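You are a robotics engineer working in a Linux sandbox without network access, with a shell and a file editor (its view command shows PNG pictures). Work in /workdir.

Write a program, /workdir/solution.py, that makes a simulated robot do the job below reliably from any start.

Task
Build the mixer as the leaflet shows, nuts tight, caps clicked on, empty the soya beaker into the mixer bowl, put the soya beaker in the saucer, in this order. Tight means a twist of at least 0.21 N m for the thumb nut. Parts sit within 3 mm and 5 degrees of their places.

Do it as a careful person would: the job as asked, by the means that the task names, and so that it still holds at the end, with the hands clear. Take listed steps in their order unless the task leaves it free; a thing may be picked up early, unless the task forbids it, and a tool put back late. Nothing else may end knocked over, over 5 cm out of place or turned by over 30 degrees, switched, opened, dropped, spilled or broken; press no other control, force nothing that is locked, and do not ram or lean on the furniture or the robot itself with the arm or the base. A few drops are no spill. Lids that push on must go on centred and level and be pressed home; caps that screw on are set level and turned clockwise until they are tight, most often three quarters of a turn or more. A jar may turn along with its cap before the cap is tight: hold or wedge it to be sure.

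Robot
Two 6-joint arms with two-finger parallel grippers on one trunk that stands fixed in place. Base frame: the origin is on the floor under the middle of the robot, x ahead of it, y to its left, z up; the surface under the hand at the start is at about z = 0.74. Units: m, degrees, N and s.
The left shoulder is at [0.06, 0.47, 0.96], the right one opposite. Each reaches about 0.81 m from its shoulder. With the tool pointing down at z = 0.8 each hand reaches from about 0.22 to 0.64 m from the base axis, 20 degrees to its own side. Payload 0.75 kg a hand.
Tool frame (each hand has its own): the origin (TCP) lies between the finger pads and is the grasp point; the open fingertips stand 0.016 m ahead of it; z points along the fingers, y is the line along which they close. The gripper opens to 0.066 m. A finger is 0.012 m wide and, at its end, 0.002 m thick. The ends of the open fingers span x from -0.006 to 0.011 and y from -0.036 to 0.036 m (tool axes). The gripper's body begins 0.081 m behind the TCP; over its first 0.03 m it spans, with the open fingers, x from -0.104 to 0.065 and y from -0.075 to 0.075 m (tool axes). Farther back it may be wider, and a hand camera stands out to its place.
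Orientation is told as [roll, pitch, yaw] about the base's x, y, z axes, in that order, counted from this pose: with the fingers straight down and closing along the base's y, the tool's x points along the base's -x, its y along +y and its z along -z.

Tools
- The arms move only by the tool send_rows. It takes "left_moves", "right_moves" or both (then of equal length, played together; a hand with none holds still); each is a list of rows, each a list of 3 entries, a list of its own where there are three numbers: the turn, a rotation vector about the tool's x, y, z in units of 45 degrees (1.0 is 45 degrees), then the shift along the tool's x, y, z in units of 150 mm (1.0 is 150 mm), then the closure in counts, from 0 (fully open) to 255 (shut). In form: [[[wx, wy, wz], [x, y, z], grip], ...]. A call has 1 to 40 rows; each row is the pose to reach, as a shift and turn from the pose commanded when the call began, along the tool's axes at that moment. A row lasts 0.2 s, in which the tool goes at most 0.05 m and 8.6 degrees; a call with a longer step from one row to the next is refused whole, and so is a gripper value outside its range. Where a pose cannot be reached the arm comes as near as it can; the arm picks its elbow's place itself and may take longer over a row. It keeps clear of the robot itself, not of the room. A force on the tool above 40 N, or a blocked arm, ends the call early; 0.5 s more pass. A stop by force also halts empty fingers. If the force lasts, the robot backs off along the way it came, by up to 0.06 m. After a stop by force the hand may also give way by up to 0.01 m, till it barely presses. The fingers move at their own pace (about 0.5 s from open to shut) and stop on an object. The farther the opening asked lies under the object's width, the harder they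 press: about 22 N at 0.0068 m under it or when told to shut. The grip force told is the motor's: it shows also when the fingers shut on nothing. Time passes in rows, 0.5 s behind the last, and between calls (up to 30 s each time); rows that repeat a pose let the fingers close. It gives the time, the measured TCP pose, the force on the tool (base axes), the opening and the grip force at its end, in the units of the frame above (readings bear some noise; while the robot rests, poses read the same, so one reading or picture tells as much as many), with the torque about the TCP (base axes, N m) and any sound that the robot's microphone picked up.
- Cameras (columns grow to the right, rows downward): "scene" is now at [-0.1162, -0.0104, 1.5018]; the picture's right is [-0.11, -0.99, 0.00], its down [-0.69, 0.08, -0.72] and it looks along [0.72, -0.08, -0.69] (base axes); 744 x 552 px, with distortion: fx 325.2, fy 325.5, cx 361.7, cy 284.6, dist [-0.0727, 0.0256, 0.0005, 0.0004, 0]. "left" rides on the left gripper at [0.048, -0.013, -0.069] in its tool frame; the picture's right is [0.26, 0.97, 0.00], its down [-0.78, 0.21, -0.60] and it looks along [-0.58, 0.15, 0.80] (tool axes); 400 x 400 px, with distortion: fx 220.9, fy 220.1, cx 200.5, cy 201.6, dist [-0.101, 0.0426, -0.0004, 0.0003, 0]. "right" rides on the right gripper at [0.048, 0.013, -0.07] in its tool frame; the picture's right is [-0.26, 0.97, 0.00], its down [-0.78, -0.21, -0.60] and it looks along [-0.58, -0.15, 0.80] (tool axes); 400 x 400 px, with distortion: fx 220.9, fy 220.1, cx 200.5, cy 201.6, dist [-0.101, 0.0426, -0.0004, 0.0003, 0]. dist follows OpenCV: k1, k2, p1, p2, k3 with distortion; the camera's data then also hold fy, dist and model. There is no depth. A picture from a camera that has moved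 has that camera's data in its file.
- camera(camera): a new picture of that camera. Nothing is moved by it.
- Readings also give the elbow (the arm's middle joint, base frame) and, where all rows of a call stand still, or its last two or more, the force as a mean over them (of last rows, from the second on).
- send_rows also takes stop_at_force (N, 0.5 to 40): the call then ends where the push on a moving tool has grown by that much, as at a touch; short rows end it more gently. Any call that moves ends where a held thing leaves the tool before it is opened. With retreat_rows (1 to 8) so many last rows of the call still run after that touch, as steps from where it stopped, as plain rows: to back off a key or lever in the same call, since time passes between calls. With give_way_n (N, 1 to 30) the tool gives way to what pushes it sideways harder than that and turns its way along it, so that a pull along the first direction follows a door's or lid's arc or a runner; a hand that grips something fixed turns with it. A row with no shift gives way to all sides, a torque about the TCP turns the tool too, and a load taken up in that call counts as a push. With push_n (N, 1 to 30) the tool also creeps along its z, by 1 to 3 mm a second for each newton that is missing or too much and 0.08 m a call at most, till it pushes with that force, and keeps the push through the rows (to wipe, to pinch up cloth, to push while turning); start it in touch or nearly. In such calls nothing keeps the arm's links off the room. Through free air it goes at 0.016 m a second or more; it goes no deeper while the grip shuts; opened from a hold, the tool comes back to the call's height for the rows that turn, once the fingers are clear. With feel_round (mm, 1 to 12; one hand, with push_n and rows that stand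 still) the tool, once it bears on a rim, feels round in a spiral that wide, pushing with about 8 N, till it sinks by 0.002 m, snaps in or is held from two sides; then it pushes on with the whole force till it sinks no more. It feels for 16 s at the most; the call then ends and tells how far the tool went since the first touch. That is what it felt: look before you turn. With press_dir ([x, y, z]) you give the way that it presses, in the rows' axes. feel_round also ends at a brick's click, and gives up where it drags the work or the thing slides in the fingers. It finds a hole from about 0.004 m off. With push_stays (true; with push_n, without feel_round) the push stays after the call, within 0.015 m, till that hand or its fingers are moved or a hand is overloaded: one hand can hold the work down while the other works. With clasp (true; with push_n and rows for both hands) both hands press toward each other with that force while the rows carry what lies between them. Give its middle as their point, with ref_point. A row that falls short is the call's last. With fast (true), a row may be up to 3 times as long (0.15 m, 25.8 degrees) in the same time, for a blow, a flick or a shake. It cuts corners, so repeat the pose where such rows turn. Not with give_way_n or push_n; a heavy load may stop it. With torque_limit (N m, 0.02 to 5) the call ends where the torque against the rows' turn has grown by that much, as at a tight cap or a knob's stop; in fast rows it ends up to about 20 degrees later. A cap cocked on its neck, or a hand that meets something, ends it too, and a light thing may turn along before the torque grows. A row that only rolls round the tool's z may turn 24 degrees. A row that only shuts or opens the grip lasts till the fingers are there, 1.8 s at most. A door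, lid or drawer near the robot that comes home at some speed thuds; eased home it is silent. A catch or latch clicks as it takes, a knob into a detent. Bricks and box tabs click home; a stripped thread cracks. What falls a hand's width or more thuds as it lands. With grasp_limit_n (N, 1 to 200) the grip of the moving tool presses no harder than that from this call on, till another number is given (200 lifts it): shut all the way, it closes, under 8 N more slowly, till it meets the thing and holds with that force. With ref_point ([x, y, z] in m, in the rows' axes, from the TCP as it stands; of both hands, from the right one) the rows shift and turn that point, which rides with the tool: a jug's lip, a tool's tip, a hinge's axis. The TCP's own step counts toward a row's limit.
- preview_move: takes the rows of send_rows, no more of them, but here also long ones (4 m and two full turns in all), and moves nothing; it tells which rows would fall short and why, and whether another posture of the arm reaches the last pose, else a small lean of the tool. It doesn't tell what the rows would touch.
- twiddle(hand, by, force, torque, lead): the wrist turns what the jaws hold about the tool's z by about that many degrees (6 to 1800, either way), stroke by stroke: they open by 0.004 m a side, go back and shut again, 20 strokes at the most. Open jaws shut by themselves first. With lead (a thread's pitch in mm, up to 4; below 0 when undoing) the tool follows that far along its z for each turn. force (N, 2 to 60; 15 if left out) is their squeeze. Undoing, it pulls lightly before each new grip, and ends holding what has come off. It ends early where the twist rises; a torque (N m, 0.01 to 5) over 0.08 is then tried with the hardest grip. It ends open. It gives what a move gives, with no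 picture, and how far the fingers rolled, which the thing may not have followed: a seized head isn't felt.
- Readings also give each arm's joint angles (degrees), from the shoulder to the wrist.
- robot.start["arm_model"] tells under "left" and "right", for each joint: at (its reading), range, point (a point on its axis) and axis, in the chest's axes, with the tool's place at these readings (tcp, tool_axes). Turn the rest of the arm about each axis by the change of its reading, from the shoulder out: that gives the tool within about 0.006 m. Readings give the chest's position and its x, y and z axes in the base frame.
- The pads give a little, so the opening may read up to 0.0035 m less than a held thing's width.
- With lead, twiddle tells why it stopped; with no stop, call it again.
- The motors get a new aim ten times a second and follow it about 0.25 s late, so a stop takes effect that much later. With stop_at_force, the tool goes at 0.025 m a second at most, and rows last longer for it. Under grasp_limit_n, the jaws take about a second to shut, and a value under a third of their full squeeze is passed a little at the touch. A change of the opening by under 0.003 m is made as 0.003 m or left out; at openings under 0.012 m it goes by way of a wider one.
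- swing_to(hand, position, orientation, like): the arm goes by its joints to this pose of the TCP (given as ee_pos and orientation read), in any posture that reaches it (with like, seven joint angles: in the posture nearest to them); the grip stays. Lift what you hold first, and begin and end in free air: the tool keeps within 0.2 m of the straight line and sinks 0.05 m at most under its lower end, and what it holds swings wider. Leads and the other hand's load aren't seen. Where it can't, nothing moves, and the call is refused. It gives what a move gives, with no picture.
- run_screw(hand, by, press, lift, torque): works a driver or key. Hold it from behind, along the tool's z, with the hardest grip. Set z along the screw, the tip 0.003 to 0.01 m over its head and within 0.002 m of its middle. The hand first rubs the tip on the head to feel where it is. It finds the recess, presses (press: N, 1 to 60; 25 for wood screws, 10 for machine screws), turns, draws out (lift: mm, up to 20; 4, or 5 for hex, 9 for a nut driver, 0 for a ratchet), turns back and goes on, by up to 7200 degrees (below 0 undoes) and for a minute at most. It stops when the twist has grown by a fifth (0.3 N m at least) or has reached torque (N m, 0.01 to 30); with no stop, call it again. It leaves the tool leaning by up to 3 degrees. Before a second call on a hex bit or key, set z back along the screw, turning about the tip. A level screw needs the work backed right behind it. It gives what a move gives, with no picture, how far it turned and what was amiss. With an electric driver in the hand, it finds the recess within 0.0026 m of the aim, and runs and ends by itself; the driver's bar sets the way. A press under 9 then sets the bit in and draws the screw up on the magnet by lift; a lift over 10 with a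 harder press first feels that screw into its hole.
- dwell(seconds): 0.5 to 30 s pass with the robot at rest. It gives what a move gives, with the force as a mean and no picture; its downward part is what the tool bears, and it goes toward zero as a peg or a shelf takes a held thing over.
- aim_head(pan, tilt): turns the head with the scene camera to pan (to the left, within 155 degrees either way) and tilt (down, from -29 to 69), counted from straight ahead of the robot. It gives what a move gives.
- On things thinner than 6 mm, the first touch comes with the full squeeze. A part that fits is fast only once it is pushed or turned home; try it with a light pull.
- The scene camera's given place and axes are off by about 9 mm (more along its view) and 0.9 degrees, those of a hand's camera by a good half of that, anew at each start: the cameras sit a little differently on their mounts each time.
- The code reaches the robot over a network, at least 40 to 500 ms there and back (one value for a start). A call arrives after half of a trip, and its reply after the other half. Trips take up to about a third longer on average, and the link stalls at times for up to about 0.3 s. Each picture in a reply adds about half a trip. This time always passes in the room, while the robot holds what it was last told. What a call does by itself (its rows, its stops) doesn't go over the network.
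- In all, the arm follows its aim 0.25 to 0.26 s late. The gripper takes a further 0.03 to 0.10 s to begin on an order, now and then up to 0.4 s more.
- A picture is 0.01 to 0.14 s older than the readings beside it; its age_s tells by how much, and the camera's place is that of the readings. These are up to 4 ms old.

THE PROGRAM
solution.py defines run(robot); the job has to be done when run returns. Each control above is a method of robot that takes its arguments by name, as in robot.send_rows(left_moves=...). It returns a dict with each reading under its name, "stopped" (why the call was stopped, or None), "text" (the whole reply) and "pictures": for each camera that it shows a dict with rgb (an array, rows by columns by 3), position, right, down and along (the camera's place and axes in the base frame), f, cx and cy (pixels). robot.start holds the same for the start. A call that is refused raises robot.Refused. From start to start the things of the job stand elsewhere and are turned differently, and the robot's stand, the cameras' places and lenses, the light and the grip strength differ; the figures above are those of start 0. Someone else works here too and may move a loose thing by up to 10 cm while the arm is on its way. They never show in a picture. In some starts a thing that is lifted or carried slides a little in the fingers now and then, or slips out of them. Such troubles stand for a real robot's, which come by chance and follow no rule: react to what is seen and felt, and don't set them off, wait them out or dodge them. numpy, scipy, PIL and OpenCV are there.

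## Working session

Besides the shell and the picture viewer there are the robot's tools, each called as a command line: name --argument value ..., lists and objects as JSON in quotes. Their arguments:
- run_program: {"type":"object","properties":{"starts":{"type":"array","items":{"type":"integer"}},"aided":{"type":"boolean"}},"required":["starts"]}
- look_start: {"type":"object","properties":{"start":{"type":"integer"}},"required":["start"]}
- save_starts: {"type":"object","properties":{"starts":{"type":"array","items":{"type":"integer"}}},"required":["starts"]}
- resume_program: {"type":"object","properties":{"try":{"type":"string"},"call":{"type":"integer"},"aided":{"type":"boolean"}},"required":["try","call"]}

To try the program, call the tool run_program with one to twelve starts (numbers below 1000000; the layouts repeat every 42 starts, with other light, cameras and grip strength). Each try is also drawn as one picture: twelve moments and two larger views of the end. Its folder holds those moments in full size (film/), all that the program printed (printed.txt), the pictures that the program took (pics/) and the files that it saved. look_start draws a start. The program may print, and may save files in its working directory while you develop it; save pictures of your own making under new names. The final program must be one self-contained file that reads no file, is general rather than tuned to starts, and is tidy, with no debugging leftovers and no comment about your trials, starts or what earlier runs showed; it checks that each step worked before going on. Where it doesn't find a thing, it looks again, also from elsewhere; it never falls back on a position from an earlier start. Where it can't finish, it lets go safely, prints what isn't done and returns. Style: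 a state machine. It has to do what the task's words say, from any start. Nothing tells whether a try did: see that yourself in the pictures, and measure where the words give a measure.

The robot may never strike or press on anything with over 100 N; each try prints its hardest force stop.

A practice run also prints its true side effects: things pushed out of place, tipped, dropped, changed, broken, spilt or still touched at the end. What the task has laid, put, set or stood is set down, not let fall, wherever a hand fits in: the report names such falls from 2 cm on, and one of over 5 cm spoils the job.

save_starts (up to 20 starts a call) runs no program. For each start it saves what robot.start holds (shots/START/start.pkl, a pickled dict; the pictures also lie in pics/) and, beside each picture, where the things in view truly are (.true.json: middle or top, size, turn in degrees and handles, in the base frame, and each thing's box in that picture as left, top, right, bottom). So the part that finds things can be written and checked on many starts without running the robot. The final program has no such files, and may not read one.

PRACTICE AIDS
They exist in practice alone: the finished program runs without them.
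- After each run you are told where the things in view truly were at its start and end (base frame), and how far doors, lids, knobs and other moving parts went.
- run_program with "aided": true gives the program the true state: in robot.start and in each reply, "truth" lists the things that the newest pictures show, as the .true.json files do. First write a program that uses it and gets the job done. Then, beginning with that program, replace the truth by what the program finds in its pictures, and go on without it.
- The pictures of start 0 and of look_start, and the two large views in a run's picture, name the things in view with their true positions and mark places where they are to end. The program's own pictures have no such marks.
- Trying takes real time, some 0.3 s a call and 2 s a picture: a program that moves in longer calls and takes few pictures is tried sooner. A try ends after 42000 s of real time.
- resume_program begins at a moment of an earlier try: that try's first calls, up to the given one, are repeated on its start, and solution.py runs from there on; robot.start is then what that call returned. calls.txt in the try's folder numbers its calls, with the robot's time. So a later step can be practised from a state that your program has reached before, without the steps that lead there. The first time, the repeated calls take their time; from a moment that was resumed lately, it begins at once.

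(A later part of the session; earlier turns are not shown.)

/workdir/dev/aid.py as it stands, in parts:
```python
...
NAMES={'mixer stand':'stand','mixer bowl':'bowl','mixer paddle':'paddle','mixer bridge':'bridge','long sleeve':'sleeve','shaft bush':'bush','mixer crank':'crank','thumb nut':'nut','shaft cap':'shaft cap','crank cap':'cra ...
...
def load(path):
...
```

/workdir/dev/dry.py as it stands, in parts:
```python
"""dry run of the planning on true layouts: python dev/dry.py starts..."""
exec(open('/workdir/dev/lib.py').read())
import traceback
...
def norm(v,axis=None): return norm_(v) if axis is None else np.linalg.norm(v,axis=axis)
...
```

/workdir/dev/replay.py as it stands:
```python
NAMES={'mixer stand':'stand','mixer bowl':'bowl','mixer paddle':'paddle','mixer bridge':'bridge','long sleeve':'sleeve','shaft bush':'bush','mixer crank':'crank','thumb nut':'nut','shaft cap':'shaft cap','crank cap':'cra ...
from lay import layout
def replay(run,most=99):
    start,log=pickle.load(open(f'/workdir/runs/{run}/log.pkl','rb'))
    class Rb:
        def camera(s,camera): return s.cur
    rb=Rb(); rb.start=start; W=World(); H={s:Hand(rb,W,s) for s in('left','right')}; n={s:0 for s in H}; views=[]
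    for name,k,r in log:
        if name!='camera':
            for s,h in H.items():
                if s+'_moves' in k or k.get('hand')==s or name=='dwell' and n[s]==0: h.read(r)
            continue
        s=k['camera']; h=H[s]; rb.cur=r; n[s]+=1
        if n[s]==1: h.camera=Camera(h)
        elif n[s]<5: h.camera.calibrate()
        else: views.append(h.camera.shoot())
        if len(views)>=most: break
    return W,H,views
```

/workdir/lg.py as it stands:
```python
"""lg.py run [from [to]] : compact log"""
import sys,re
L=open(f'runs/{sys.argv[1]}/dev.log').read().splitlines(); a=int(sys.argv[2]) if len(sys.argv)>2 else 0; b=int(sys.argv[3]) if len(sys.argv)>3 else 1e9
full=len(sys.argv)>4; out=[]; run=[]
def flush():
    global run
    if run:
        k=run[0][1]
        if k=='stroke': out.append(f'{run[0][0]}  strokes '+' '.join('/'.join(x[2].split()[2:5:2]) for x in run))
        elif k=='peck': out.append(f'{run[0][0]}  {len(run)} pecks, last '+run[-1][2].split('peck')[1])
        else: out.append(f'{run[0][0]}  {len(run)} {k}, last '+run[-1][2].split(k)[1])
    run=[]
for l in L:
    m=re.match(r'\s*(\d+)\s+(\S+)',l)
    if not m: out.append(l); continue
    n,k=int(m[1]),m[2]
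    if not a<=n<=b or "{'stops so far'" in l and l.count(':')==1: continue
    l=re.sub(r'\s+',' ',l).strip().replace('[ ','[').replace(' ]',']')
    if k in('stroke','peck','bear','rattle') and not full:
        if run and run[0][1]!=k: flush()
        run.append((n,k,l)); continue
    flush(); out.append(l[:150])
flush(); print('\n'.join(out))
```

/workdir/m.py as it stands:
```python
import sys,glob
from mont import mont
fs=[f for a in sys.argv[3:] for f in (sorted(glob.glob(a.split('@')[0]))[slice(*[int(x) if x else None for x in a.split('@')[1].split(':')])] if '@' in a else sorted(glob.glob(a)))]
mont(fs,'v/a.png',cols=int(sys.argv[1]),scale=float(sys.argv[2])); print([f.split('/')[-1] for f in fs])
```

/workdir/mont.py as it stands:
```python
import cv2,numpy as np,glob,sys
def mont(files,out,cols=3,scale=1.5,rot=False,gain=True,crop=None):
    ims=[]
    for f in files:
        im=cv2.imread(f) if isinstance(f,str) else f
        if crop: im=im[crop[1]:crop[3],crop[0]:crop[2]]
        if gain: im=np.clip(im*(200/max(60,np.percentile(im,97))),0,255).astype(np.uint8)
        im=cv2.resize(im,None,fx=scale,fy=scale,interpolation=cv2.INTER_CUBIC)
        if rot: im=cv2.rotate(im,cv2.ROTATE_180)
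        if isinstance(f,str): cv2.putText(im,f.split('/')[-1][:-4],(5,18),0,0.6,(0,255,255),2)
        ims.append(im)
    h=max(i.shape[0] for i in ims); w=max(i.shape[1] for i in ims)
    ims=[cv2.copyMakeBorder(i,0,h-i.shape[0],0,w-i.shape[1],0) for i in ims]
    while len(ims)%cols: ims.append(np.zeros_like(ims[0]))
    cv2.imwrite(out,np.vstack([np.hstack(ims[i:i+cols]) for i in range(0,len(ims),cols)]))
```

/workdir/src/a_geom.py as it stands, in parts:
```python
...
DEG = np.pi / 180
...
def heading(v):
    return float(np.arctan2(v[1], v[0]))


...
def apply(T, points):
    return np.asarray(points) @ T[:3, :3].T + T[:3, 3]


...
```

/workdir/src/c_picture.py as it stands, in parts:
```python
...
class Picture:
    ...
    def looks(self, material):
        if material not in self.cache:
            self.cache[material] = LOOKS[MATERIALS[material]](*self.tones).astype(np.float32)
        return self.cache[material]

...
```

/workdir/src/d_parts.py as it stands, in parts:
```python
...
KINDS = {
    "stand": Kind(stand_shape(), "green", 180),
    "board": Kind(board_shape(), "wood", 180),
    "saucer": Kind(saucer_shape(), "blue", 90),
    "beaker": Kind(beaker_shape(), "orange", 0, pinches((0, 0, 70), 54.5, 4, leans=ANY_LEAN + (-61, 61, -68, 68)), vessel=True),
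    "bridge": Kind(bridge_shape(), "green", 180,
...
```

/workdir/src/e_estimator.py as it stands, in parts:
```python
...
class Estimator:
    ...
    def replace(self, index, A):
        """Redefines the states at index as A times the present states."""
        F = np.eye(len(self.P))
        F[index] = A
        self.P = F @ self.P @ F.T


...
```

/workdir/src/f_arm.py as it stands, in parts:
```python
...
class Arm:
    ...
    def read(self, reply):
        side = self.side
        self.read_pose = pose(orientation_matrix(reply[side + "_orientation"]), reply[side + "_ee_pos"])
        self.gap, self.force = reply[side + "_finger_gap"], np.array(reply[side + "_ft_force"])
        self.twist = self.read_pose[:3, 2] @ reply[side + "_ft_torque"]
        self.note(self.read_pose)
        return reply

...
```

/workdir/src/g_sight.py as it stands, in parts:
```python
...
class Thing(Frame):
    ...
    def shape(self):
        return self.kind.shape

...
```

```bash
cd /workdir && python lg.py 054_start88 300 545; echo ...; python lg.py 054_start88 840 1090 full
```

```text
311 gap 17.6 in hand [0.5 0.6 -0.9] turn [-0.2 -0.3 0.]
311 == fit (fit the sleeve) t 700
321  2 pecks, last  off [0. 0.] at [-0.8 -0.5 116.6]
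338 let go at [-1.2 -2.2 1.3] seen True [0.1 0.1 -0.1]
338 == check_seat (fit the sleeve) t 755
342 == fetch (fit the bridge) t 761
342 pick bridge right cost 0.1 lean 0 w 42 [563.5 -492.1 745.] -> [425.2 -131.6 849.2]
345 SETBACK the bridge lies elsewhere than planned for fetch/pick_up/take_hold/reach_for/confirm
345 == recover (fit the bridge) t 770
348 == fetch (fit the bridge) t 775
348 pick bridge right cost 0.1 lean 0 w 42 [566.7 -510.5 745.1] -> [425.2 -131.6 849.2]
353 look bridge:False 0.47
359 SETBACK the fingers did not close on the bridge as meant fetch/pick_up/take_hold/take
359 == recover (fit the bridge) t 794
362 == fetch (fit the bridge) t 798
362 pick bridge right cost 0.2 lean 12 w 42 [567.8 -511.1 744.8] -> [425.2 -131.6 849.2]
373 SETBACK the fingers did not close on the bridge as meant fetch/pick_up/take_hold/take
373 == recover (fit the bridge) t 820
376 == fetch (fit the bridge) t 825
376 pick bridge right cost 0.1 lean 0 w 42 [573.6 -512.9 745.2] -> [425.2 -131.6 849.2]
379 look bridge:False 0.09
380 look bridge:False 0.10
380 SETBACK the bridge is not where it was seen fetch/pick_up/take_hold/reach_for/confirm
380 == recover (fit the bridge) t 831
383 == seek (fit the bridge) t 837
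390 find bridge True 0.97 [640.3 -495.2 745.2]
390 == fetch (fit the bridge) t 852
390 pick bridge right cost 0.3 lean 12 w 42 [640.3 -495.2 745.2] -> [425.6 -130. 850.7]
402 gap 41.2 in hand [-1.3 0.4 0.] turn [-0.4 0.2 0.]
402 == fit (fit the bridge) t 875
413  6 pecks, last  off [-0.7 -1.2] at [-2. -2.8 19.3]
445 let go at [-1.7 -1.9 -0.7] seen True [1. -0.5 -0.3]
445 == check_seat (fit the bridge) t 962
449 == fetch (fit the bush) t 970
453 make_out bush True 0.98 axis [-0. 0. 10.]
453 pick bush right cost 0.3 lean 15 w 30 [362.3 -606.2 750.] -> [423.8 -131.9 850.1]
462 gap 28.0 in hand [-0.2 0.4 1.] turn [-0.3 -0.1 -0.1]
462 == fit (fit the bush) t 996
471  1 pecks, last  off [0. 0.] at [-1.5 -2.4 36.2]
477  2 rattle, last  9.1 [-0.6 -0.5 3.1]
487 let go at [-1.8 -1.1 1.5] seen True [0.6 -0.7 1.]
487 == check_seat (fit the bush) t 1056
491 == fetch (fit the nut) t 1063
491 pick nut right cost 0.2 lean 0 w 28 [436.6 -313.8 746.6] -> [524.5 -207.1 860.1]
503 gap 24.8 in hand [-2.4 -0.3 1.6] turn [1.1 -2.2 0.]
503 == fit (fit the nut) t 1088
504 !! row 9 (right hand): the held thing left the tool; the commanded pose is now the
504 SETBACK the nut slipped out of the fingers fit/approach/travel/check
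504 == recover (fit the nut) t 1092
507 == seek (fit the nut) t 1097
514 find nut True 0.91 [411.1 -314.7 746.9]
514 == fetch (fit the nut) t 1111
516 look stand:False 0.36
518 make_out nut True 0.92 axis [0.9 1. 9.9]
518 pick nut right cost 0.3 lean 0 w 28 [410.9 -315.3 745.5] -> [526.2 -205.8 860.2]
531 gap 26.8 in hand [-0.1 -0.1 3.1] turn [0.4 0.3 -0.1]
531 == fit (fit the nut) t 1147
540  1 pecks, last  off [0. 0.] at [-0.5 -0.4 11.7]
545 let go at [0.2 0.5 6.6] seen True [0.9 0.1 0.7]
545 == check_seat (fit the nut) t 1173
...
848 peck off [0. 0.] at [0.3 -0.3 20.6]
855 peck off [0. 0.] at [1.3 1.2 21.4]
860 peck off [1.4 0.] at [3.3 1.4 20.1]
864 peck off [-1.4 0.] at [-1.4 -0.4 20.7]
869 peck off [0.7 1.2] at [0.3 0.2 20.4]
873 peck off [-0.7 -1.2] at [-0.4 -1.4 20.4]
876 peck off [-0.7 1.2] at [-1. 1.5 20.2]
883 peck off [0.7 -1.2] at [0.4 -0.9 20.4]
885 peck off [0. 0.] at [-0.6 -0.8 20.6]
890 peck off [2.2 1.2] at [1.8 0.8 20.6]
896 peck off [-2.4 0.6] at [-1.4 0.8 20.6]
900 peck off [1.3 -2.2] at [0.5 -2.3 20.4]
904 peck off [0.6 2.4] at [-0.1 2.7 20.4]
909 peck off [-2.2 -1.2] at [-3.3 -1.9 20.2]
913 peck off [2.4 -0.6] at [2.1 -0.4 20.]
920 peck off [-1.3 2.2] at [-0.6 2.4 20.1]
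923 peck off [-0.6 -2.4] at [-1. -2.5 20.4]
928 peck off [3.4 0.] at [3.6 0.1 20.8]
933 peck off [-1.1 3.2] at [-1.1 3.2 20.2]
938 peck off [-2.8 -2.] at [-3.3 -1.9 20.2]
941 peck off [2.8 -2.] at [2.2 -1. 20.2]
946 peck off [1.1 3.2] at [0.1 2.3 20.1]
949 peck off [-3.4 0.] at [-3.6 -0.4 20.4]
955 peck off [1.1 -3.2] at [1.5 -2.7 20.8]
958 peck off [2.8 2.] at [3.4 2.4 20.5]
963 peck off [-2.8 2.] at [-3.8 1.5 20.8]
967 peck off [-1.1 -3.2] at [-1.3 -2.8 20.3]
969 SETBACK the crank does not find its way in fit
969 == recover (fit the crank) t 2099
982 == fetch (fit the crank) t 2130
982 pick crank right cost 0.1 lean 0 w 16 [475. -405.8 757.] -> [431.8 -147.7 870.8]
993 gap 15.2 in hand [-2.2 -0.1 -1.] turn [1.2 -0.5 -0.7]
993 == fit (fit the crank) t 2147
1003 peck off [0. 0.] at [-0.1 -0.9 18.8]
1007 peck off [0. 0.] at [-0.8 -0.5 20.1]
1011 peck off [1.4 0.] at [1.1 -0.8 16.]
1019 let go at [3.2 -0.7 0.6] seen True [0.3 -1.6 2.9]
1019 == check_seat (fit the crank) t 2198
1023 SETBACK the crank is not home check_seat
1023 == recover (fit the crank) t 2207
1026 == fetch (fit the crank) t 2213
1035 == fit (fit the crank) t 2230
1039 rattle 3.0 [2.5 -0.2 1.]
1046 let go at [3.4 -0.4 4.6] seen True [1.3 -0.8 5.7]
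1046 == check_seat (fit the crank) t 2253
1050 SETBACK the crank is not home check_seat
1050 == recover (fit the crank) t 2261
1053 == fetch (fit the crank) t 2267
1064 == fit (fit the crank) t 2289
1068 rattle 5.4 [1.7 -0.3 3.9]
1072 rattle 2.2 [3.4 2.1 1.9]
1079 let go at [7. 2.9 3.9] seen True [7.6 -2.2 4.8]
1079 == check_seat (fit the crank) t 2324
1083 SETBACK the crank is not home check_seat
1083 == recover (fit the crank) t 2333
1086 == fetch (fit the crank) t 2339
```

```bash
cd /workdir && cat > tr.py <<'E'
"""tr.py run n0 n1 thing[:parent] ... : estimate relative to a reference thing, and the truth"""
exec(open('/workdir/dev/lib.py').read())
L=pickle.load(open(f'runs/{sys.argv[1]}/looks.pkl','rb')); a,b=int(sys.argv[2]),int(sys.argv[3]); step=int(os.environ.get('S',1))
f=lambda v:'[%s]'%' '.join('%.1f'%x for x in v)
def tru(l,n,near):
    c=[t for t in l['truth'] or [] if NAMES.get(t['name'])==n and 'centre' in t]
    return min(c,key=lambda t:norm(np.array(t['centre'])-near)) if c else None
for l in [l for l in L if a<=l['n']<=b][::step]:
    out='%d'%l['n']
    for arg in sys.argv[4:]:
        n,ref=(arg.replace('_',' ').split(':')+['stand'])[:2]; R=[e for e in l['est'] if e[0]==ref][0][1]; rm=apply(R,KINDS[ref].shape.centre); tr=tru(l,ref,rm)
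        es=[e for e in l['est'] if e[0]==n]
        if not es: continue
        e=min(es,key=lambda e:norm(e[1][:3,3]-rm)-e[2]); P=apply(e[1],KINDS[n].shape.corners); m=apply(e[1],KINDS[n].shape.centre); t=tru(l,n,m)
        out+=' | %s%s %s tilt%s yaw%.0f'%(n,'*'*e[2],f((m-rm)*1e3),f(e[1][:2,2]/DEG),heading(e[1][:,0])/DEG)
        if t and tr: out+=' T%s t%d y%d'%(f((np.array(t['centre'])-tr['centre'])*1e3),t['tilt'],t['yaw'])
    print(out,''.join(n[0].upper() if ok else n[0] for n,ok in l['seen'] if ok is not None))
E
S=8 python tr.py 054_start88 230 860 paddle | cut -c1-130
```

```text
231 | paddle [-1.0 0.8 14.5] tilt[-0.0 -0.1] yaw52 T[-1.0 2.0 17.0] t0 y-127 SPB
255 | paddle [-2.8 1.3 13.3] tilt[-0.7 -0.4] yaw53 T[-1.0 2.0 17.0] t0 y-127 BNPBSS
311 | paddle [-2.1 0.7 15.6] tilt[0.0 -0.2] yaw52 T[-1.0 2.0 17.0] t0 y-127 BS
345 | paddle [-2.2 0.3 15.4] tilt[-0.1 -0.2] yaw52 T[-1.0 2.0 17.0] t0 y-127 CB
386 | paddle [-2.2 0.3 15.4] tilt[-0.1 -0.2] yaw52 T[-1.0 2.0 17.0] t0 y-127 CNS
408 | paddle [-1.9 0.5 15.4] tilt[0.2 0.5] yaw52 T[-1.0 2.0 17.0] t0 y-127 PBNSB
451 | paddle [-1.6 0.3 15.3] tilt[-0.2 -0.0] yaw52 T[-1.0 2.0 17.0] t0 y-127 CN
487 | paddle [-0.9 0.9 15.2] tilt[0.2 0.2] yaw55 T[0.0 3.0 17.0] t0 y-125 SPBBB
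514 | paddle [-0.6 1.3 15.5] tilt[0.1 -0.2] yaw55 T[0.0 3.0 17.0] t0 y-125 SSB
537 | paddle [-0.3 1.0 15.6] tilt[-0.0 -0.2] yaw55 T[0.0 3.0 17.0] t0 y-125 SBPBSN
574 | paddle [-0.4 0.9 15.5] tilt[0.0 -0.3] yaw55 T[0.0 3.0 17.0] t0 y-125 SSN
611 | paddle [-0.3 0.9 15.5] tilt[0.1 -0.3] yaw55 T[0.0 2.0 17.0] t0 y-124 SSN
652 | paddle [-0.7 2.2 14.4] tilt[0.2 0.1] yaw55 T[0.0 1.0 17.0] t0 y-124 BSPBSN
723 | paddle [-0.8 1.6 16.8] tilt[0.2 0.3] yaw55 T[0.0 1.0 17.0] t0 y-124 SPBBSN
769 | paddle [-0.8 1.2 16.9] tilt[0.5 -0.0] yaw55 T[0.0 1.0 17.0] t0 y-124 N
804 | paddle [-0.8 1.2 16.9] tilt[0.4 -0.1] yaw55 T[0.0 1.0 17.0] t0 y-124 N
841 | paddle [0.1 0.6 16.9] tilt[0.8 -0.4] yaw55 T[0.0 1.0 17.0] t0 y-124 BSBBPC
```

```bash
cd /workdir && S=1 python tr.py 054_start88 836 1030 paddle crank | cut -c1-190; ls runs/054_start88/look | awk -F. '$1>=836 && $1<=880' | tr '\n' ' '
```

```text
838 | paddle [-0.8 1.2 16.9] tilt[0.4 -0.1] yaw55 T[0.0 1.0 17.0] t0 y-124 | crank* [110.9 -429.6 -20.2] tilt[-0.8 0.2] yaw-2 T[116.0 -426.0 -18.0] t0 y-2 C
841 | paddle [0.1 0.6 16.9] tilt[0.8 -0.4] yaw55 T[0.0 1.0 17.0] t0 y-124 | crank* [-44.3 34.6 132.1] tilt[-0.9 -0.1] yaw145 T[-44.0 34.0 133.0] t2 y146 BSBBPC
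843 | paddle [-0.2 -1.0 16.2] tilt[1.9 -1.4] yaw55 T[0.0 1.0 17.0] t0 y-124 | crank* [-25.9 22.4 122.2] tilt[-0.1 -0.1] yaw145 T[-25.0 22.0 124.0] t1 y146 BBBPC
845 | paddle [-0.3 -2.6 16.8] tilt[2.5 -2.2] yaw55 T[0.0 1.0 17.0] t0 y-124 | crank* [-24.2 20.1 103.4] tilt[-0.2 -0.2] yaw145 T[-24.0 20.0 105.0] t1 y146 BBBPC
850 | paddle [-0.1 -3.4 16.7] tilt[2.8 -3.1] yaw55 T[0.0 1.0 17.0] t0 y-124 | crank* [-24.4 15.7 100.0] tilt[0.7 0.4] yaw145 T[-24.0 15.0 102.0] t0 y146 BBBPC
862 | paddle [0.0 -4.1 16.8] tilt[3.0 -3.8] yaw55 T[1.0 1.0 17.0] t0 y-124 | crank* [-20.0 17.5 101.7] tilt[-0.4 0.0] yaw145 T[-19.0 17.0 103.0] t1 y146 BBBPC
871 | paddle [0.2 -4.9 17.1] tilt[3.3 -4.5] yaw55 T[1.0 1.0 17.0] t0 y-124 | crank* [-23.2 14.1 100.0] tilt[0.0 0.5] yaw145 T[-22.0 14.0 102.0] t0 y145 BBPC
878 | paddle [0.2 -5.4 17.2] tilt[3.5 -5.0] yaw55 T[1.0 1.0 17.0] t0 y-124 | crank* [-24.7 13.9 101.7] tilt[-0.2 0.2] yaw145 T[-24.0 14.0 103.0] t0 y146 BBBPC
887 | paddle [0.4 -6.0 17.3] tilt[3.7 -5.5] yaw55 T[0.0 1.0 17.0] t0 y-124 | crank* [-24.0 10.5 102.3] tilt[0.8 1.1] yaw145 T[-23.0 10.0 104.0] t1 y146 BBPC
898 | paddle [0.5 -6.4 17.4] tilt[3.9 -5.9] yaw55 T[1.0 1.0 17.0] t0 y-124 | crank* [-24.6 12.2 103.4] tilt[0.3 0.2] yaw145 T[-24.0 12.0 105.0] t0 y145 BBPC
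906 | paddle [0.6 -6.8 17.5] tilt[4.0 -6.3] yaw55 T[1.0 1.0 17.0] t0 y-124 | crank* [-22.6 13.8 103.1] tilt[0.3 -0.4] yaw145 T[-22.0 13.0 105.0] t1 y145 BBPC
915 | paddle [0.7 -7.2 17.4] tilt[4.1 -6.6] yaw54 T[1.0 1.0 17.0] t0 y-124 | crank* [-20.5 9.0 101.0] tilt[-0.1 0.3] yaw145 T[-20.0 9.0 102.0] t1 y145 BBPC
925 | paddle [0.7 -7.5 17.5] tilt[4.2 -7.0] yaw54 T[1.0 1.0 17.0] t0 y-124 | crank* [-22.5 6.8 101.8] tilt[0.1 0.9] yaw144 T[-22.0 6.0 103.0] t1 y145 BBPC
935 | paddle [0.9 -7.7 17.3] tilt[4.4 -7.2] yaw54 T[1.0 1.0 17.0] t0 y-124 | crank* [-22.8 12.0 104.2] tilt[0.3 0.2] yaw145 T[-22.0 12.0 106.0] t0 y145 BBPC
943 | paddle [1.4 -8.2 17.4] tilt[4.9 -7.7] yaw54 T[1.0 1.0 17.0] t0 y-124 | crank* [-19.4 6.9 102.8] tilt[0.1 -0.4] yaw145 T[-19.0 7.0 104.0] t1 y145 BBPC
951 | paddle [1.8 -8.7 17.1] tilt[5.2 -8.1] yaw54 T[0.0 1.0 17.0] t0 y-124 | crank* [-24.1 6.4 102.6] tilt[0.2 -0.1] yaw144 T[-24.0 6.0 104.0] t1 y145 BSBPC
960 | paddle [1.7 -9.0 17.2] tilt[5.3 -8.3] yaw54 T[1.0 1.0 17.0] t0 y-124 | crank* [-15.7 8.4 100.6] tilt[-0.3 -0.4] yaw144 T[-15.0 8.0 102.0] t1 y145 BBPC
969 | paddle [1.7 -9.3 17.0] tilt[5.4 -8.6] yaw54 T[0.0 1.0 17.0] t0 y-124 | crank* [-21.8 2.3 98.4] tilt[0.7 0.0] yaw144 T[-21.0 2.0 100.0] t1 y145 BBPC
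972 | paddle [1.8 -9.4 17.0] tilt[5.5 -8.8] yaw54 T[0.0 1.0 17.0] t0 y-124 | crank* [-22.2 2.0 115.5] tilt[1.1 0.0] yaw145 T[-22.0 2.0 117.0] t1 y145 BPC
975 | paddle [1.8 -9.4 17.0] tilt[5.5 -8.8] yaw54 T[0.0 1.0 17.0] t0 y-124 | crank* [56.6 -270.9 -18.7] tilt[-0.5 -3.9] yaw-95 T[60.0 -271.0 -17.0] t5 y-95 CBC
982 | paddle [1.8 -9.4 17.0] tilt[5.5 -8.8] yaw54 T[0.0 1.0 17.0] t0 y-124 | crank [49.3 -274.4 -53.1] tilt[0.0 0.0] yaw-95 T[53.0 -274.0 -51.0] t0 y-94 CBC
985 | paddle [1.8 -9.4 17.0] tilt[5.5 -8.8] yaw54 T[0.0 1.0 17.0] t0 y-124 | crank [49.3 -274.4 -53.1] tilt[0.0 0.0] yaw-95 T[53.0 -274.0 -51.0] t0 y-94 CBC
988 | paddle [1.8 -9.4 17.0] tilt[5.5 -8.8] yaw54 T[0.0 1.0 17.0] t0 y-124 | crank [49.3 -274.3 -53.1] tilt[0.0 0.0] yaw-95 T[53.0 -274.0 -51.0] t0 y-94 BC
993 | paddle [1.8 -9.4 17.0] tilt[5.5 -8.8] yaw54 T[0.0 1.0 17.0] t0 y-124 | crank* [47.0 -275.2 -17.9] tilt[1.7 0.6] yaw-95 T[50.0 -275.0 -16.0] t0 y-94 CC
995 | paddle [2.5 -8.6 17.0] tilt[5.7 -8.5] yaw55 T[0.0 1.0 17.0] t0 y-124 | crank* [53.9 -49.7 125.0] tilt[2.5 -3.3] yaw-36 T[56.0 -49.0 126.0] t5 y-35 BSBBPC
997 | paddle [2.5 -8.5 16.7] tilt[5.7 -8.5] yaw55 T[0.0 1.0 17.0] t0 y-124 | crank* [35.7 -32.9 117.2] tilt[-0.2 -0.3] yaw-35 T[37.0 -32.0 119.0] t1 y-34 BBSBPC
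999 | paddle [2.6 -8.5 16.6] tilt[5.7 -8.4] yaw55 T[0.0 1.0 17.0] t0 y-124 | crank* [34.9 -34.2 108.6] tilt[-0.1 0.0] yaw-34 T[36.0 -34.0 111.0] t1 y-34 BBSBPC
1005 | paddle [2.6 -8.5 16.4] tilt[5.7 -8.4] yaw55 T[0.0 1.0 17.0] t0 y-124 | crank* [35.6 -33.8 98.3] tilt[2.3 -0.7] yaw-35 T[37.0 -33.0 101.0] t3 y-34 BBSBPC
1015 | paddle [3.0 -7.8 16.2] tilt[6.0 -8.0] yaw56 T[0.0 1.0 17.0] t0 y-124 | crank* [37.4 -33.3 76.8] tilt[0.5 -0.1] yaw-34 T[38.0 -33.0 80.0] t2 y-34 BBSBPC
1019 | paddle [3.4 -6.7 12.7] tilt[5.0 -7.4] yaw56 T[0.0 1.0 17.0] t0 y-124 | crank [37.1 -35.1 71.8] tilt[4.6 -6.2] yaw-36 T[39.0 -35.0 73.0] t7 y-36 BBSPC
1022 | paddle [3.4 -6.8 12.4] tilt[5.0 -7.4] yaw56 T[0.0 1.0 17.0] t0 y-124 | crank [37.3 -35.3 71.2] tilt[4.2 -6.1] yaw-36 T[39.0 -35.0 73.0] t7 y-36 BCS
1023 | paddle [2.5 -7.6 11.5] tilt[5.2 -7.8] yaw55 T[0.0 1.0 17.0] t0 y-124 | crank [36.9 -35.7 71.6] tilt[4.1 -6.3] yaw-36 T[39.0 -35.0 73.0] t7 y-36 BSBPC
1029 | paddle [2.8 -7.4 11.5] tilt[5.5 -7.8] yaw55 T[0.0 1.0 17.0] t0 y-124 | crank [37.2 -35.4 71.5] tilt[4.2 -6.0] yaw-36 T[39.0 -35.0 73.0] t7 y-36 BPC
0838.jpg 0841.jpg 0843.jpg 0845.jpg 0850.jpg 0862.jpg 0871.jpg 0878.jpg 
```

```bash
cd /workdir && python m.py 3 0.65 runs/054_start88/look/{0841,0843,0845,0862,0898,1015}.jpg
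```

```text
['0841.jpg', '0843.jpg', '0845.jpg', '0862.jpg', '0898.jpg', '1015.jpg']
```

View /workdir/v/a.png

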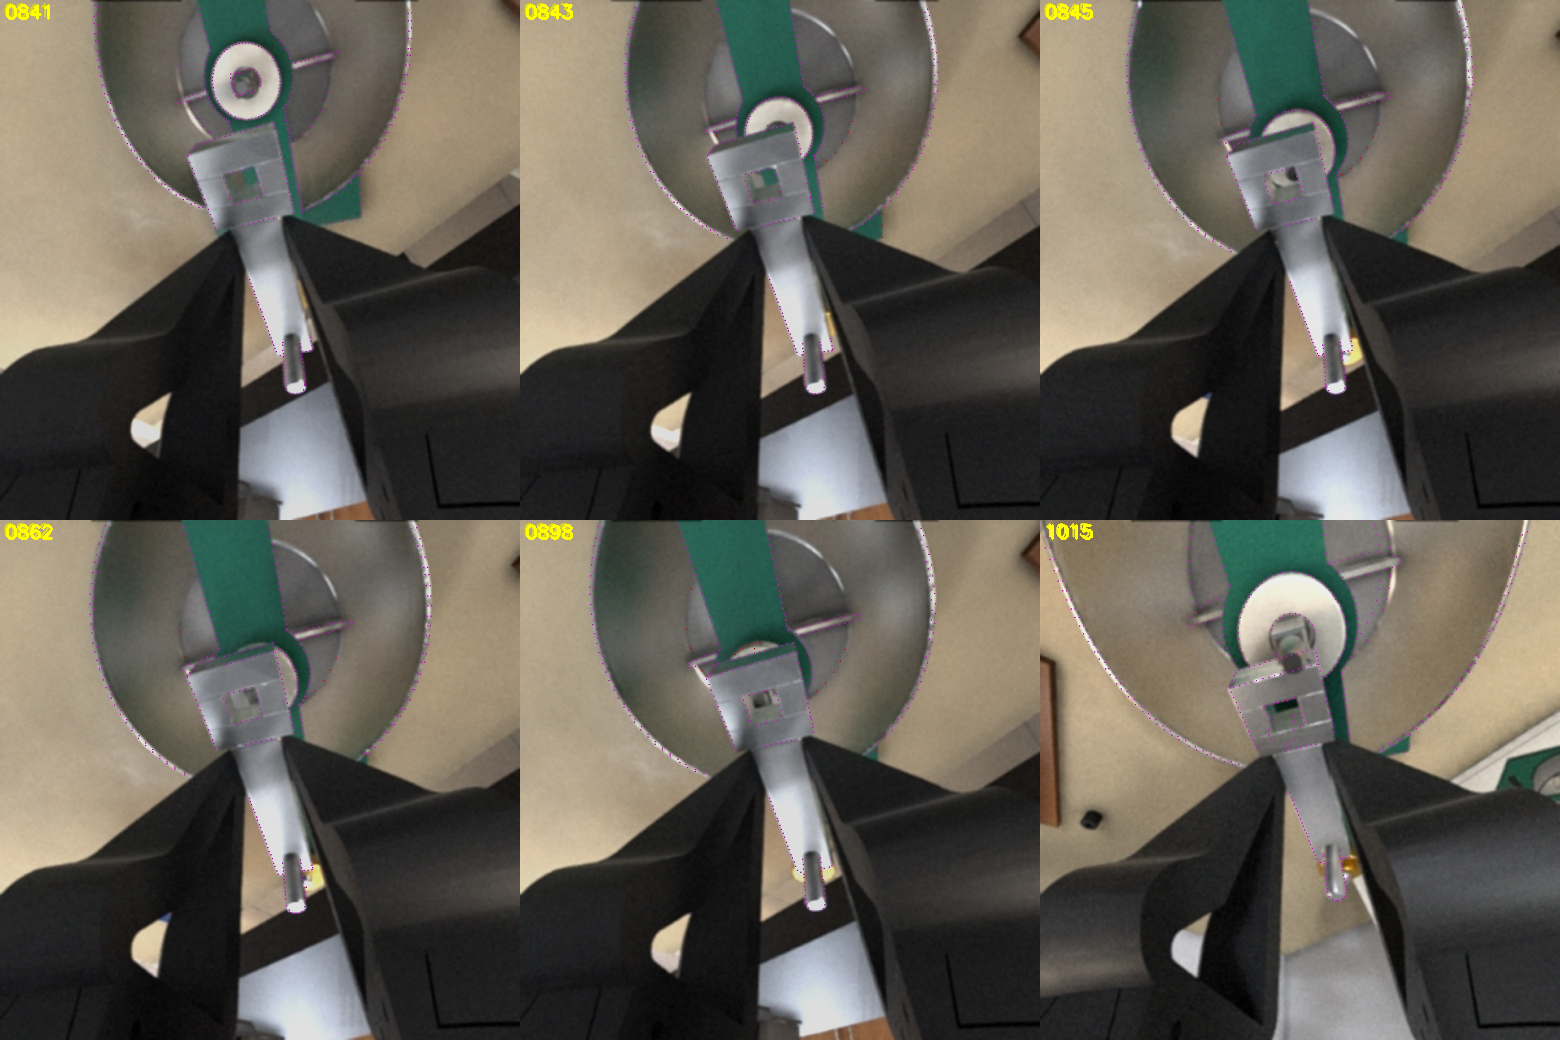

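```bash
cd /workdir && cat src/e_estimator.py; sed -n 60,237p src/c_picture.py
```

```text
# ---------------------------------------------------------------------------
# One Kalman filter over the arms' errors, the cameras' mounts and the things' poses
# ---------------------------------------------------------------------------

def variances(shift_mm, turn_deg):
    return np.diag(np.r_[np.broadcast_to(shift_mm, 3) * MM, np.broadcast_to(turn_deg, 3) * DEG] ** 2)


class Estimator:
    """Also stands for the base frame, the root of all frames."""

    def __init__(self):
        self.P = np.zeros((0, 0))
        self.members = []
        self.pose = np.eye(4)

    def enrol(self, member, covariance):
        index = slice(len(self.P), len(self.P) + len(covariance))
        self.P = np.pad(self.P, (0, len(covariance)))
        self.P[index, index] = covariance
        self.members.append(member)
        return index

    def locate(self):
        return np.eye(4), np.zeros((6, len(self.P)))

    def spread(self, A):
        return A @ self.P @ A.T

    def correct(self, A, information, pull):
        PA = self.P @ A.T
        gain = PA @ np.linalg.inv(np.eye(len(A)) + information @ A @ PA)
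        self.P -= gain @ information @ PA.T
        self.P = (self.P + self.P.T) / 2
        step = gain @ pull
        for member in self.members:
            member.shift(step[member.index])

    def replace(self, index, A):
        """Redefines the states at index as A times the present states."""
        F = np.eye(len(self.P))
        F[index] = A
        self.P = F @ self.P @ F.T


class Frame:
    """An estimated pose that rides on a parent: the base, a hand or another thing."""

    def __init__(self, estimator, parent, local, covariance):
        self.estimator, self.parent, self.local = estimator, parent, local
        self.index = estimator.enrol(self, covariance)

    def shift(self, step):
        self.local = nudged(self.local, step)

    def locate(self):
        """The pose in the base frame, and its twist for each state of the filter."""
        outer, J = self.parent.locate()
        T = outer @ self.local
        J[:, self.index] += twist_map(outer[:3, :3], T[:3, 3])
        return T, J

    @property
    def pose(self):
        return self.parent.pose @ self.local

    def attach(self, parent):
        self.local, A = relative(self, parent)
        self.estimator.replace(self.index, A)
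        self.parent = parent

    def loosen(self, covariance):
        self.estimator.P[self.index, self.index] += covariance

    def reset(self, parent, local, covariance):
        self.parent, self.local = parent, local
        self.estimator.replace(self.index, 0)
        self.loosen(covariance)


def relative(frame, viewer):
    """The pose of frame in viewer's frame, and its nudge for each state of the filter."""
    (T, J), (outer, Jo) = frame.locate(), viewer.locate()
    return inv(outer) @ T, np.linalg.solve(twist_map(outer[:3, :3], T[:3, 3]), J - Jo)


        gain = 1 + r2 * (k1 + r2 * (k2 + r2 * k3)) + 2 * np.clip(xy, -2, 2) @ [[p2], [p1]]
        return (xy * gain + r2 * [p2, p1]) * self.focal + self.middle

    def rays(self, pixels):
        K = np.array([[self.focal[0], 0, self.middle[0]], [0, self.focal[1], self.middle[1]], [0, 0, 1]])
        xy = cv2.undistortPoints(np.asarray(pixels, float).reshape(-1, 1, 2), K, self.dist)[:, 0]
        return np.column_stack([xy, np.ones(len(xy))])

    def shows(self, pixels, border=3):
        u, v = pixels[..., 0], pixels[..., 1]
        inside = (u > border) & (u < self.width - border) & (v > border) & (v < self.height - border)
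        return inside & (self.covered[np.where(inside, v, 0).astype(int), np.where(inside, u, 0).astype(int)] == 0)

    def looks(self, material):
        if material not in self.cache:
            self.cache[material] = LOOKS[MATERIALS[material]](*self.tones).astype(np.float32)
        return self.cache[material]

    def busy(self):
        """Where there are sharp edges of any colour."""
        gx, gy = slopes(self.level)
        return soft(np.sqrt((gx * gx + gy * gy).mean(2)) / (0.012 + 0.03 * self.level.mean(2)), 0.5, 1.2)

    def edge_field(self, material, scale):
        """Per pixel: the material's step (two channels) and the edges' doubled direction (two)."""
        if "grain" not in self.cache:
            gx, gy = slopes(self.level)
            xx, xy, yy = ((a * b).mean(2) for a, b in ((gx, gx), (gx, gy), (gy, gy)))
            total = xx + yy + (0.012 + 0.03 * self.level.mean(2)) ** 2
            self.cache["grain"] = np.dstack([xx - yy, 2 * xy]) * ((self.covered == 0) / total)[..., None]
        if (material, scale) not in self.cache:
            step = np.dstack(list(slopes(self.looks(material)))) * (self.covered == 0)[..., None]
            field = np.dstack([-step * 2.5 * np.hypot(scale, 1.0), self.cache["grain"] * np.hypot(scale / 1.6, 1.0)])
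            self.cache[material, scale] = blur(field.astype(np.float32), scale)
        return self.cache[material, scale]


class Contour:
    """The visible edges of a shape at pose T in the camera's frame, as they fall in a picture."""

    def __init__(self, picture, shape, T, blockers=(), most=220):
        eye = inv(T)[:3, 3]
        rows = shape.outline(eye)
        points = apply(T, rows[:, :3])
        pixels = picture.project(points)
        run = picture.project(points + rows[:, 3:6] @ T[:3, :3].T * 1e-4) - pixels
        length = np.linalg.norm(run, axis=1) * rows[:, 9] / 1e-4
        length *= (points[:, 2] > 0.02) & picture.shows(pixels)
        spacing = max(1.3, length.sum() / (1.6 * most))
        pick = np.flatnonzero(np.diff(np.r_[0.5, 0.5 + np.cumsum(length) / spacing].astype(int)))
        if len(pick):
            beside = rows[pick, :3] + rows[pick, 6:9] * 0.6 * MM
            hidden = shape.hides(eye, beside + unit(eye - beside) * MM, 0.0)
            for other, at, margin in blockers:
                back = inv(at)
                lifted = points[pick] - unit(points[pick]) * (3 * margin + MM)
                hidden |= other.hides(back[:3, 3], apply(back, lifted), margin)
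            pick = pick[~hidden]
        rows, self.points, self.pixels = rows[pick], points[pick], pixels[pick]
        self.count = len(pick)
        self.weight = np.maximum(length[pick], spacing)
        self.material, self.crease, self.edge = rows[:, 10].astype(int), rows[:, 11] > 0, rows[:, 12]
        pull = np.stack([picture.project(self.points + d * 1e-5) - self.pixels for d in np.eye(3)], 2) / 1e-5
        self.normal = unit(run[pick][:, ::-1] * [1, -1])
        outward = np.einsum("nij,nj->ni", pull, rows[:, 6:9] @ T[:3, :3].T)
        self.normal *= np.sign((self.normal * outward).sum(1, keepdims=True))
        self.motion = np.concatenate([pull, cross((self.points - T[:3, 3])[:, None], pull)], 2)
        self.jacobian = np.einsum("ni,nij->nj", self.normal, self.motion)


class Fit:
    """A shape's pose in a picture, with the information on it and how well the edges bear it out."""
    REACH = np.arange(-7, 7.1, 0.5)
    SCALES = (1.0, 2.0, 4.0, 8.0)
    FEWEST = 10

    def __init__(self, picture, shape, prior, spread, blockers=(), seed=0):
        self.picture, self.shape, self.blockers = picture, shape, blockers
        self.prior, self.stiffness = prior, np.linalg.inv(spread + 1e-12 * np.eye(6))
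        self.pose, self.support, self.likeness, self.length, self.surprise = prior, 0.0, 0.0, 0.0, 0.0
        self.rng = np.random.default_rng(seed)
        start = self.search(spread)
        if start is not None:
            self.refine(start)

    def contour(self, T, most=220):
        contour = Contour(self.picture, self.shape, T, self.blockers, most)
        return contour if contour.count >= self.FEWEST else None

    def search(self, spread):
        """A random search that narrows from the prior's spread down to about a pixel."""
        T, contour = self.prior, self.contour(self.prior, 90)
        if contour is None:
            return None
        moves = np.einsum("nia,nib->ab", contour.motion, contour.motion) / contour.count
        width = np.sqrt(np.trace(moves @ spread))
        size = np.sqrt(contour.pixels.var(0).sum())
        cloud, turn = spread * 1.7, 0
        while width > 1.0:
            scale = max(s for s in self.SCALES if s <= max(1.0, min(width / 2.5, size / 2.5)))
            count = int(np.clip(25 * (width / scale) ** 2, 350, 4000))
            tries = self.rng.standard_normal((count, 6)) @ np.linalg.cholesky(cloud + 1e-14 * np.eye(6)).T
            tries[0] = 0
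            off = tries + pose_gap(T, self.prior)
            cost = 0.5 * ((off @ self.stiffness) * off).sum(1)
            T = nudged(T, tries[np.argmax(30 * self.scores(contour, tries, scale) - cost)])
            width, turn = min(width * 0.6, 3 * scale), turn + 1
            cloud = np.linalg.inv(self.stiffness + 3 * moves / width ** 2)
            if turn % 2:
                contour, anchor = self.contour(T, 90), T
                if contour is None:
                    return None
            else:
                contour.pixels = contour.pixels + contour.motion @ pose_gap(T, anchor)
        return T

    def scores(self, contour, tries, scale):
        pixels = contour.pixels + (tries @ contour.motion.reshape(-1, 6).T).reshape(len(tries), -1, 2)
        nx, ny = contour.normal.T
        share = np.where(contour.crease, 0.0, 0.65)
        taste = np.column_stack([share * nx, share * ny, 0.5 * (nx * nx - ny * ny), nx * ny])
        answer = np.zeros(pixels.shape[:2])
        for material in np.unique(contour.material):
            these = contour.material == material
            field = sample(self.picture.edge_field(material, scale), pixels[:, these])
            answer[:, these] = np.einsum("tnc,nc->tn", field, taste[these])
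        answer = np.where(self.picture.shows(pixels, 1), np.clip(answer, -0.2, 1.0), 0.15)
        return answer @ contour.weight / contour.weight.sum()

    def profiles(self, contour):
        """Along each normal: the strength of an edge, and the material's look inside and outside it."""
        pixels = contour.pixels[:, None] + contour.normal[:, None] * self.REACH[:, None]
        colour = sample(self.picture.level, pixels)
        change = np.sqrt(((colour[:, 4:-2] - colour[:, 2:-4]) ** 2).mean(2))
        strength = change / (0.012 + 0.03 * colour[:, 3:-3].mean(2))
        look = np.zeros(pixels.shape[:2])
        for material in np.unique(contour.material):
            these = contour.material == material
            look[these] = sample(self.picture.looks(material), pixels[these])
        inner, outer = look[:, :-6], look[:, 6:]
        gate = np.where(contour.crease[:, None], 0.5, 0.25 + 0.75 * np.clip(inner - outer, 0, 1))
        shape = change * np.sqrt(gate)
        peak = (shape[:, 1:-1] >= shape[:, :-2]) & (shape[:, 1:-1] > shape[:, 2:])
        bend = np.minimum(shape[:, 2:] + shape[:, :-2] - 2 * shape[:, 1:-1], -1e-9)
        place = self.REACH[4:-4] + np.clip(0.25 * (shape[:, :-2] - shape[:, 2:]) / bend, -0.25, 0.25)
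        trust = (soft(strength, 0.5, 2.0) * (0.6 + 0.4 * soft(strength, 2.0, 10.0)))[:, 1:-1] * peak
        return place, trust, gate[:, 1:-1], inner[:, 1:-1]

    def refine(self, T):
        for windows in ((2.0, 1.4, 1.0), (1.0, 0.7, 0.7)):
            contour = self.contour(T)
            if contour is None:
                return
            place, trust, gate, inner = self.profiles(contour)
            J, rows = contour.jacobian, np.arange(contour.count)
            apart = np.linalg.norm(contour.pixels[:, None] - contour.pixels, axis=2)
            model_error = 0.12 * MM * self.picture.focal[0] / contour.points[:, 2].mean()
            shared = (0.2 ** 2 * (1 + contour.normal @ contour.normal.T) + (0.25 ** 2 + model_error ** 2) *
                      (contour.edge[:, None] == contour.edge) * np.exp(-apart / 25))
            step, off = np.zeros(6), pose_gap(T, self.prior)
            for window in windows:
                miss = place - (J @ step)[:, None]
                vote = trust * gate / (1 + (miss / (1.5 * window)) ** 2) ** 2
                best = vote.argmax(1)
                found, weight = place[rows, best], vote[rows, best]
                solved = np.linalg.solve(shared + np.diag((0.5 * window) ** 2 / (weight + 1e-6)), J)
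                self.information, pull = J.T @ solved, solved.T @ found
                step = np.linalg.solve(self.information + self.stiffness, pull - self.stiffness @ off)
            T = nudged(T, step)
        self.pose, self.pull = T, pull - self.information @ step
        miss = np.abs(place - (J @ step)[:, None])
        share = contour.weight / contour.weight.sum()
        self.support = share @ (soft(trust, 0.1, 0.5) * soft(miss, 1.6, 0.8)).max(1)
        self.likeness = share @ inner[rows, miss.argmin(1)]
        self.length = contour.weight.sum()
        self.surprise = float(np.sqrt((off + step) @ self.stiffness @ (off + step)))
        self.seen, self.found, self.votes = contour, found, weight
```

```bash
cd /workdir && python lg.py 054_start89 39 200 | grep -v "== "; echo ...; python lg.py 054_start89 625 790; echo; python lg.py 054_start94 860 1100
```

```text
39 find stand True 0.69 [559. -84.4 809.5]
39 pick bridge right cost 2.2 lean 0 w 12 [312.2 -92.7 745.1] -> [476. -540. 740.]
42 look nut:False 0.39
44 look nut:False 0.43
50 gap 11.2 in hand [2.1 -0.2 -0.9] turn [-0.2 0.1 -0.7]
64 make_out nut True 0.97 axis [-0. -0. 10.]
64 pick nut right cost 0.1 lean 0 w 28 [292.8 -90.3 746.9] -> [476. -444. 740.]
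75 gap 24.8 in hand [-4.5 -1. 0.8] turn [1.6 -2.4 0.]
89 make_out nut True 0.97 axis [-0. 0. 10.]
94 make_out shaft cap True 1.30 axis [0. 0. 10.]
102  6 bear, last  [-5.9 1.4 0.] at [411.8 -168.7 809.4] read [19.6 5.4 -4.5] gap 2.7
110 pull right -1.0 -32 creep [561.3 -86.1 61.1] want [477.9 -72.4 29.] guess [506.8 -84.7 41.2]
122  5 bear, last  [4.9 -3.1 0.] at [468. -233.8 794.2] read [-20.6 -13.7 -9.5] gap 4.4
129 pull right -1.0 17 [506.4 -99.5 42.6] want [535.2 -122.7 59.6] guess [530.9 -126. 59.4]
141  7 bear, last  [-16.6 7.2 0.] at [583.4 -8.3 797.1] read [35.7 2.7 3.2] gap 6.1
148 !! row 4 (right hand): the arm was blocked; the commanded pose is now the measured
148  13 bear, last  [-11.9 -1.9 0.] at [421.1 16.6 772.7] read [17.1 10.2 -7.] gap 6.1
163 pull right 1.0 41 [536.2 -122.4 58.1] want [450.4 -105.1 99.1] guess [445.7 -108.1 101.2]
176  5 bear, last  [-2.8 -1.4 0.] at [348.4 -11.5 783.8] read [16.3 15.5 -3.5] gap 4.4
183 pull right 1.0 17 [441.1 -109.1 99.3] want [405.9 -120.4 116.3] guess [406.5 -123.7 117.4]
187 pick bowl left cost 0.3 lean 0 w 2 [578.8 247.6 775.5] -> [406.4 -131.2 753.9]
200 gap 2.4 in hand [7.8 -1. -5.1] turn [1.8 -0.2 4.4]
...
628 final twist -0.45
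632 == fetch (fit the nut) t 1318
632 pick nut right cost 0.1 lean 0 w 28 [473.4 -443.4 746.9] -> [462.4 -243.5 859.2]
646 gap 24.8 in hand [-2.4 -1.3 1.1] turn [1.7 -1.5 -0.]
646 == fit (fit the nut) t 1345
647 !! row 5 (right hand): the held thing left the tool; the commanded pose is now the
647 SETBACK the nut slipped out of the fingers fit/approach/travel/check
647 == recover (fit the nut) t 1348
650 == seek (fit the nut) t 1353
657 find nut True 0.90 [453. -479.3 746.9]
657 == fetch (fit the nut) t 1366
661 make_out nut True 0.91 axis [1.3 0.2 9.9]
661 pick shaft cap right cost 0.0 lean 0 w 18 [515.2 -373. 747.8] -> [476. -408. 740.]
673 gap 16.7 in hand [-0.7 -0.7 0.6] turn [0.6 -0.6 -0.]
681 == fetch (fit the nut) t 1414
681 pick nut right cost 0.4 lean 30 w 28 [453.3 -479.2 744.2] -> [461.3 -243.4 859.1]
691 gap 26.9 in hand [-0.7 -1. 1.1] turn [1.2 -2.2 0.5]
691 == fit (fit the nut) t 1433
700  1 pecks, last  off [0. 0.] at [-0.6 -0.6 6.6]
705 let go at [-0.2 -0.1 3.3] seen True [0.3 0.2 1.8]
705 == check_seat (fit the nut) t 1458
705 SETBACK the nut does not show in its place check_seat
705 == recover (fit the nut) t 1458
708 == seek (fit the nut) t 1465
715 find nut False 0.32 [461.4 -242.9 868.]
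715 == seek (fit the nut) t 1479
715 == survey (fit the nut) t 1479
738 find nut False 0.22 [461.4 -242.9 868.]
738 == seek (fit the nut) t 1544
738 == survey (fit the nut) t 1544
759 find nut False 0.24 [461.4 -242.9 868.]
759 == seek (fit the nut) t 1606
759 == survey (fit the nut) t 1606
780 find nut False 0.17 [461.4 -242.9 868.]
780 == give_up (fit the nut) t 1670
781 stand [404. -132.1 117.1] t 1678 setbacks 2

884  strokes 7/0.17
898 !! row 2 (right hand): the held thing left the tool; the commanded pose is now the
909 == fetch (fit the crank) t 2116
909 pick crank right cost 0.2 lean 0 w 24 [331.8 -206.7 757.1] -> [441.9 -132.7 870.1]
920 gap 23.2 in hand [-1.4 -0.1 0.9] turn [1.2 -0.4 -0.7]
920 == fit (fit the crank) t 2140
931  1 pecks, last  off [0. 0.] at [-1.1 -0.9 15.4]
936  1 rattle, last  12.0 [-2. -0.3 5.6]
943 let go at [-1.6 -1.3 0.5] seen True [-0.3 0.8 0.3]
943 == check_seat (fit the crank) t 2191
947 == fetch (fit the crank cap) t 2199
951 make_out crank cap True 1.13 axis [-5.6 -8.3 -0.]
951 pick crank cap right cost 2.1 lean 15 w 21 [622.9 -484.8 750.5] -> [397. -78.4 875.]
962 gap 21.0 in hand [1.2 0.2 -0.7] turn [0. 0.8 0.2]
962 == fit (fit the crank cap) t 2233
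972  11 pecks, last  off [-2.4 0.6] at [-2.4 1.2 20.8]
1022 look sleeve:False 0.43
1024  2 pecks, last  off [0.6 2.4] at [1.1 2.6 21.5]
1031 look sleeve:False 0.42
1033  6 pecks, last  off [-1.1 3.2] at [-0.7 3.7 21.9]
1059 look sleeve:False 0.44
1061  2 pecks, last  off [2.8 -2.] at [3.8 -1.2 22.4]
1066 look sleeve:False 0.43
1069  4 pecks, last  off [2.8 2.] at [4.7 3.2 22.5]
1085 look sleeve:False 0.40
1087  2 pecks, last  off [-1.1 -3.2] at [-0.2 -3.1 22.7]
1093 SETBACK the crank cap does not find its way in fit
1093 == recover (fit the crank cap) t 2517
1096 SETBACK there is no free spot for the crank cap recover/unload/put_aside
1096 == recover (fit the crank cap) t 2521
1099 SETBACK there is no free spot for the crank cap recover/unload/put_aside
1099 == recover (fit the crank cap) t 2526
```

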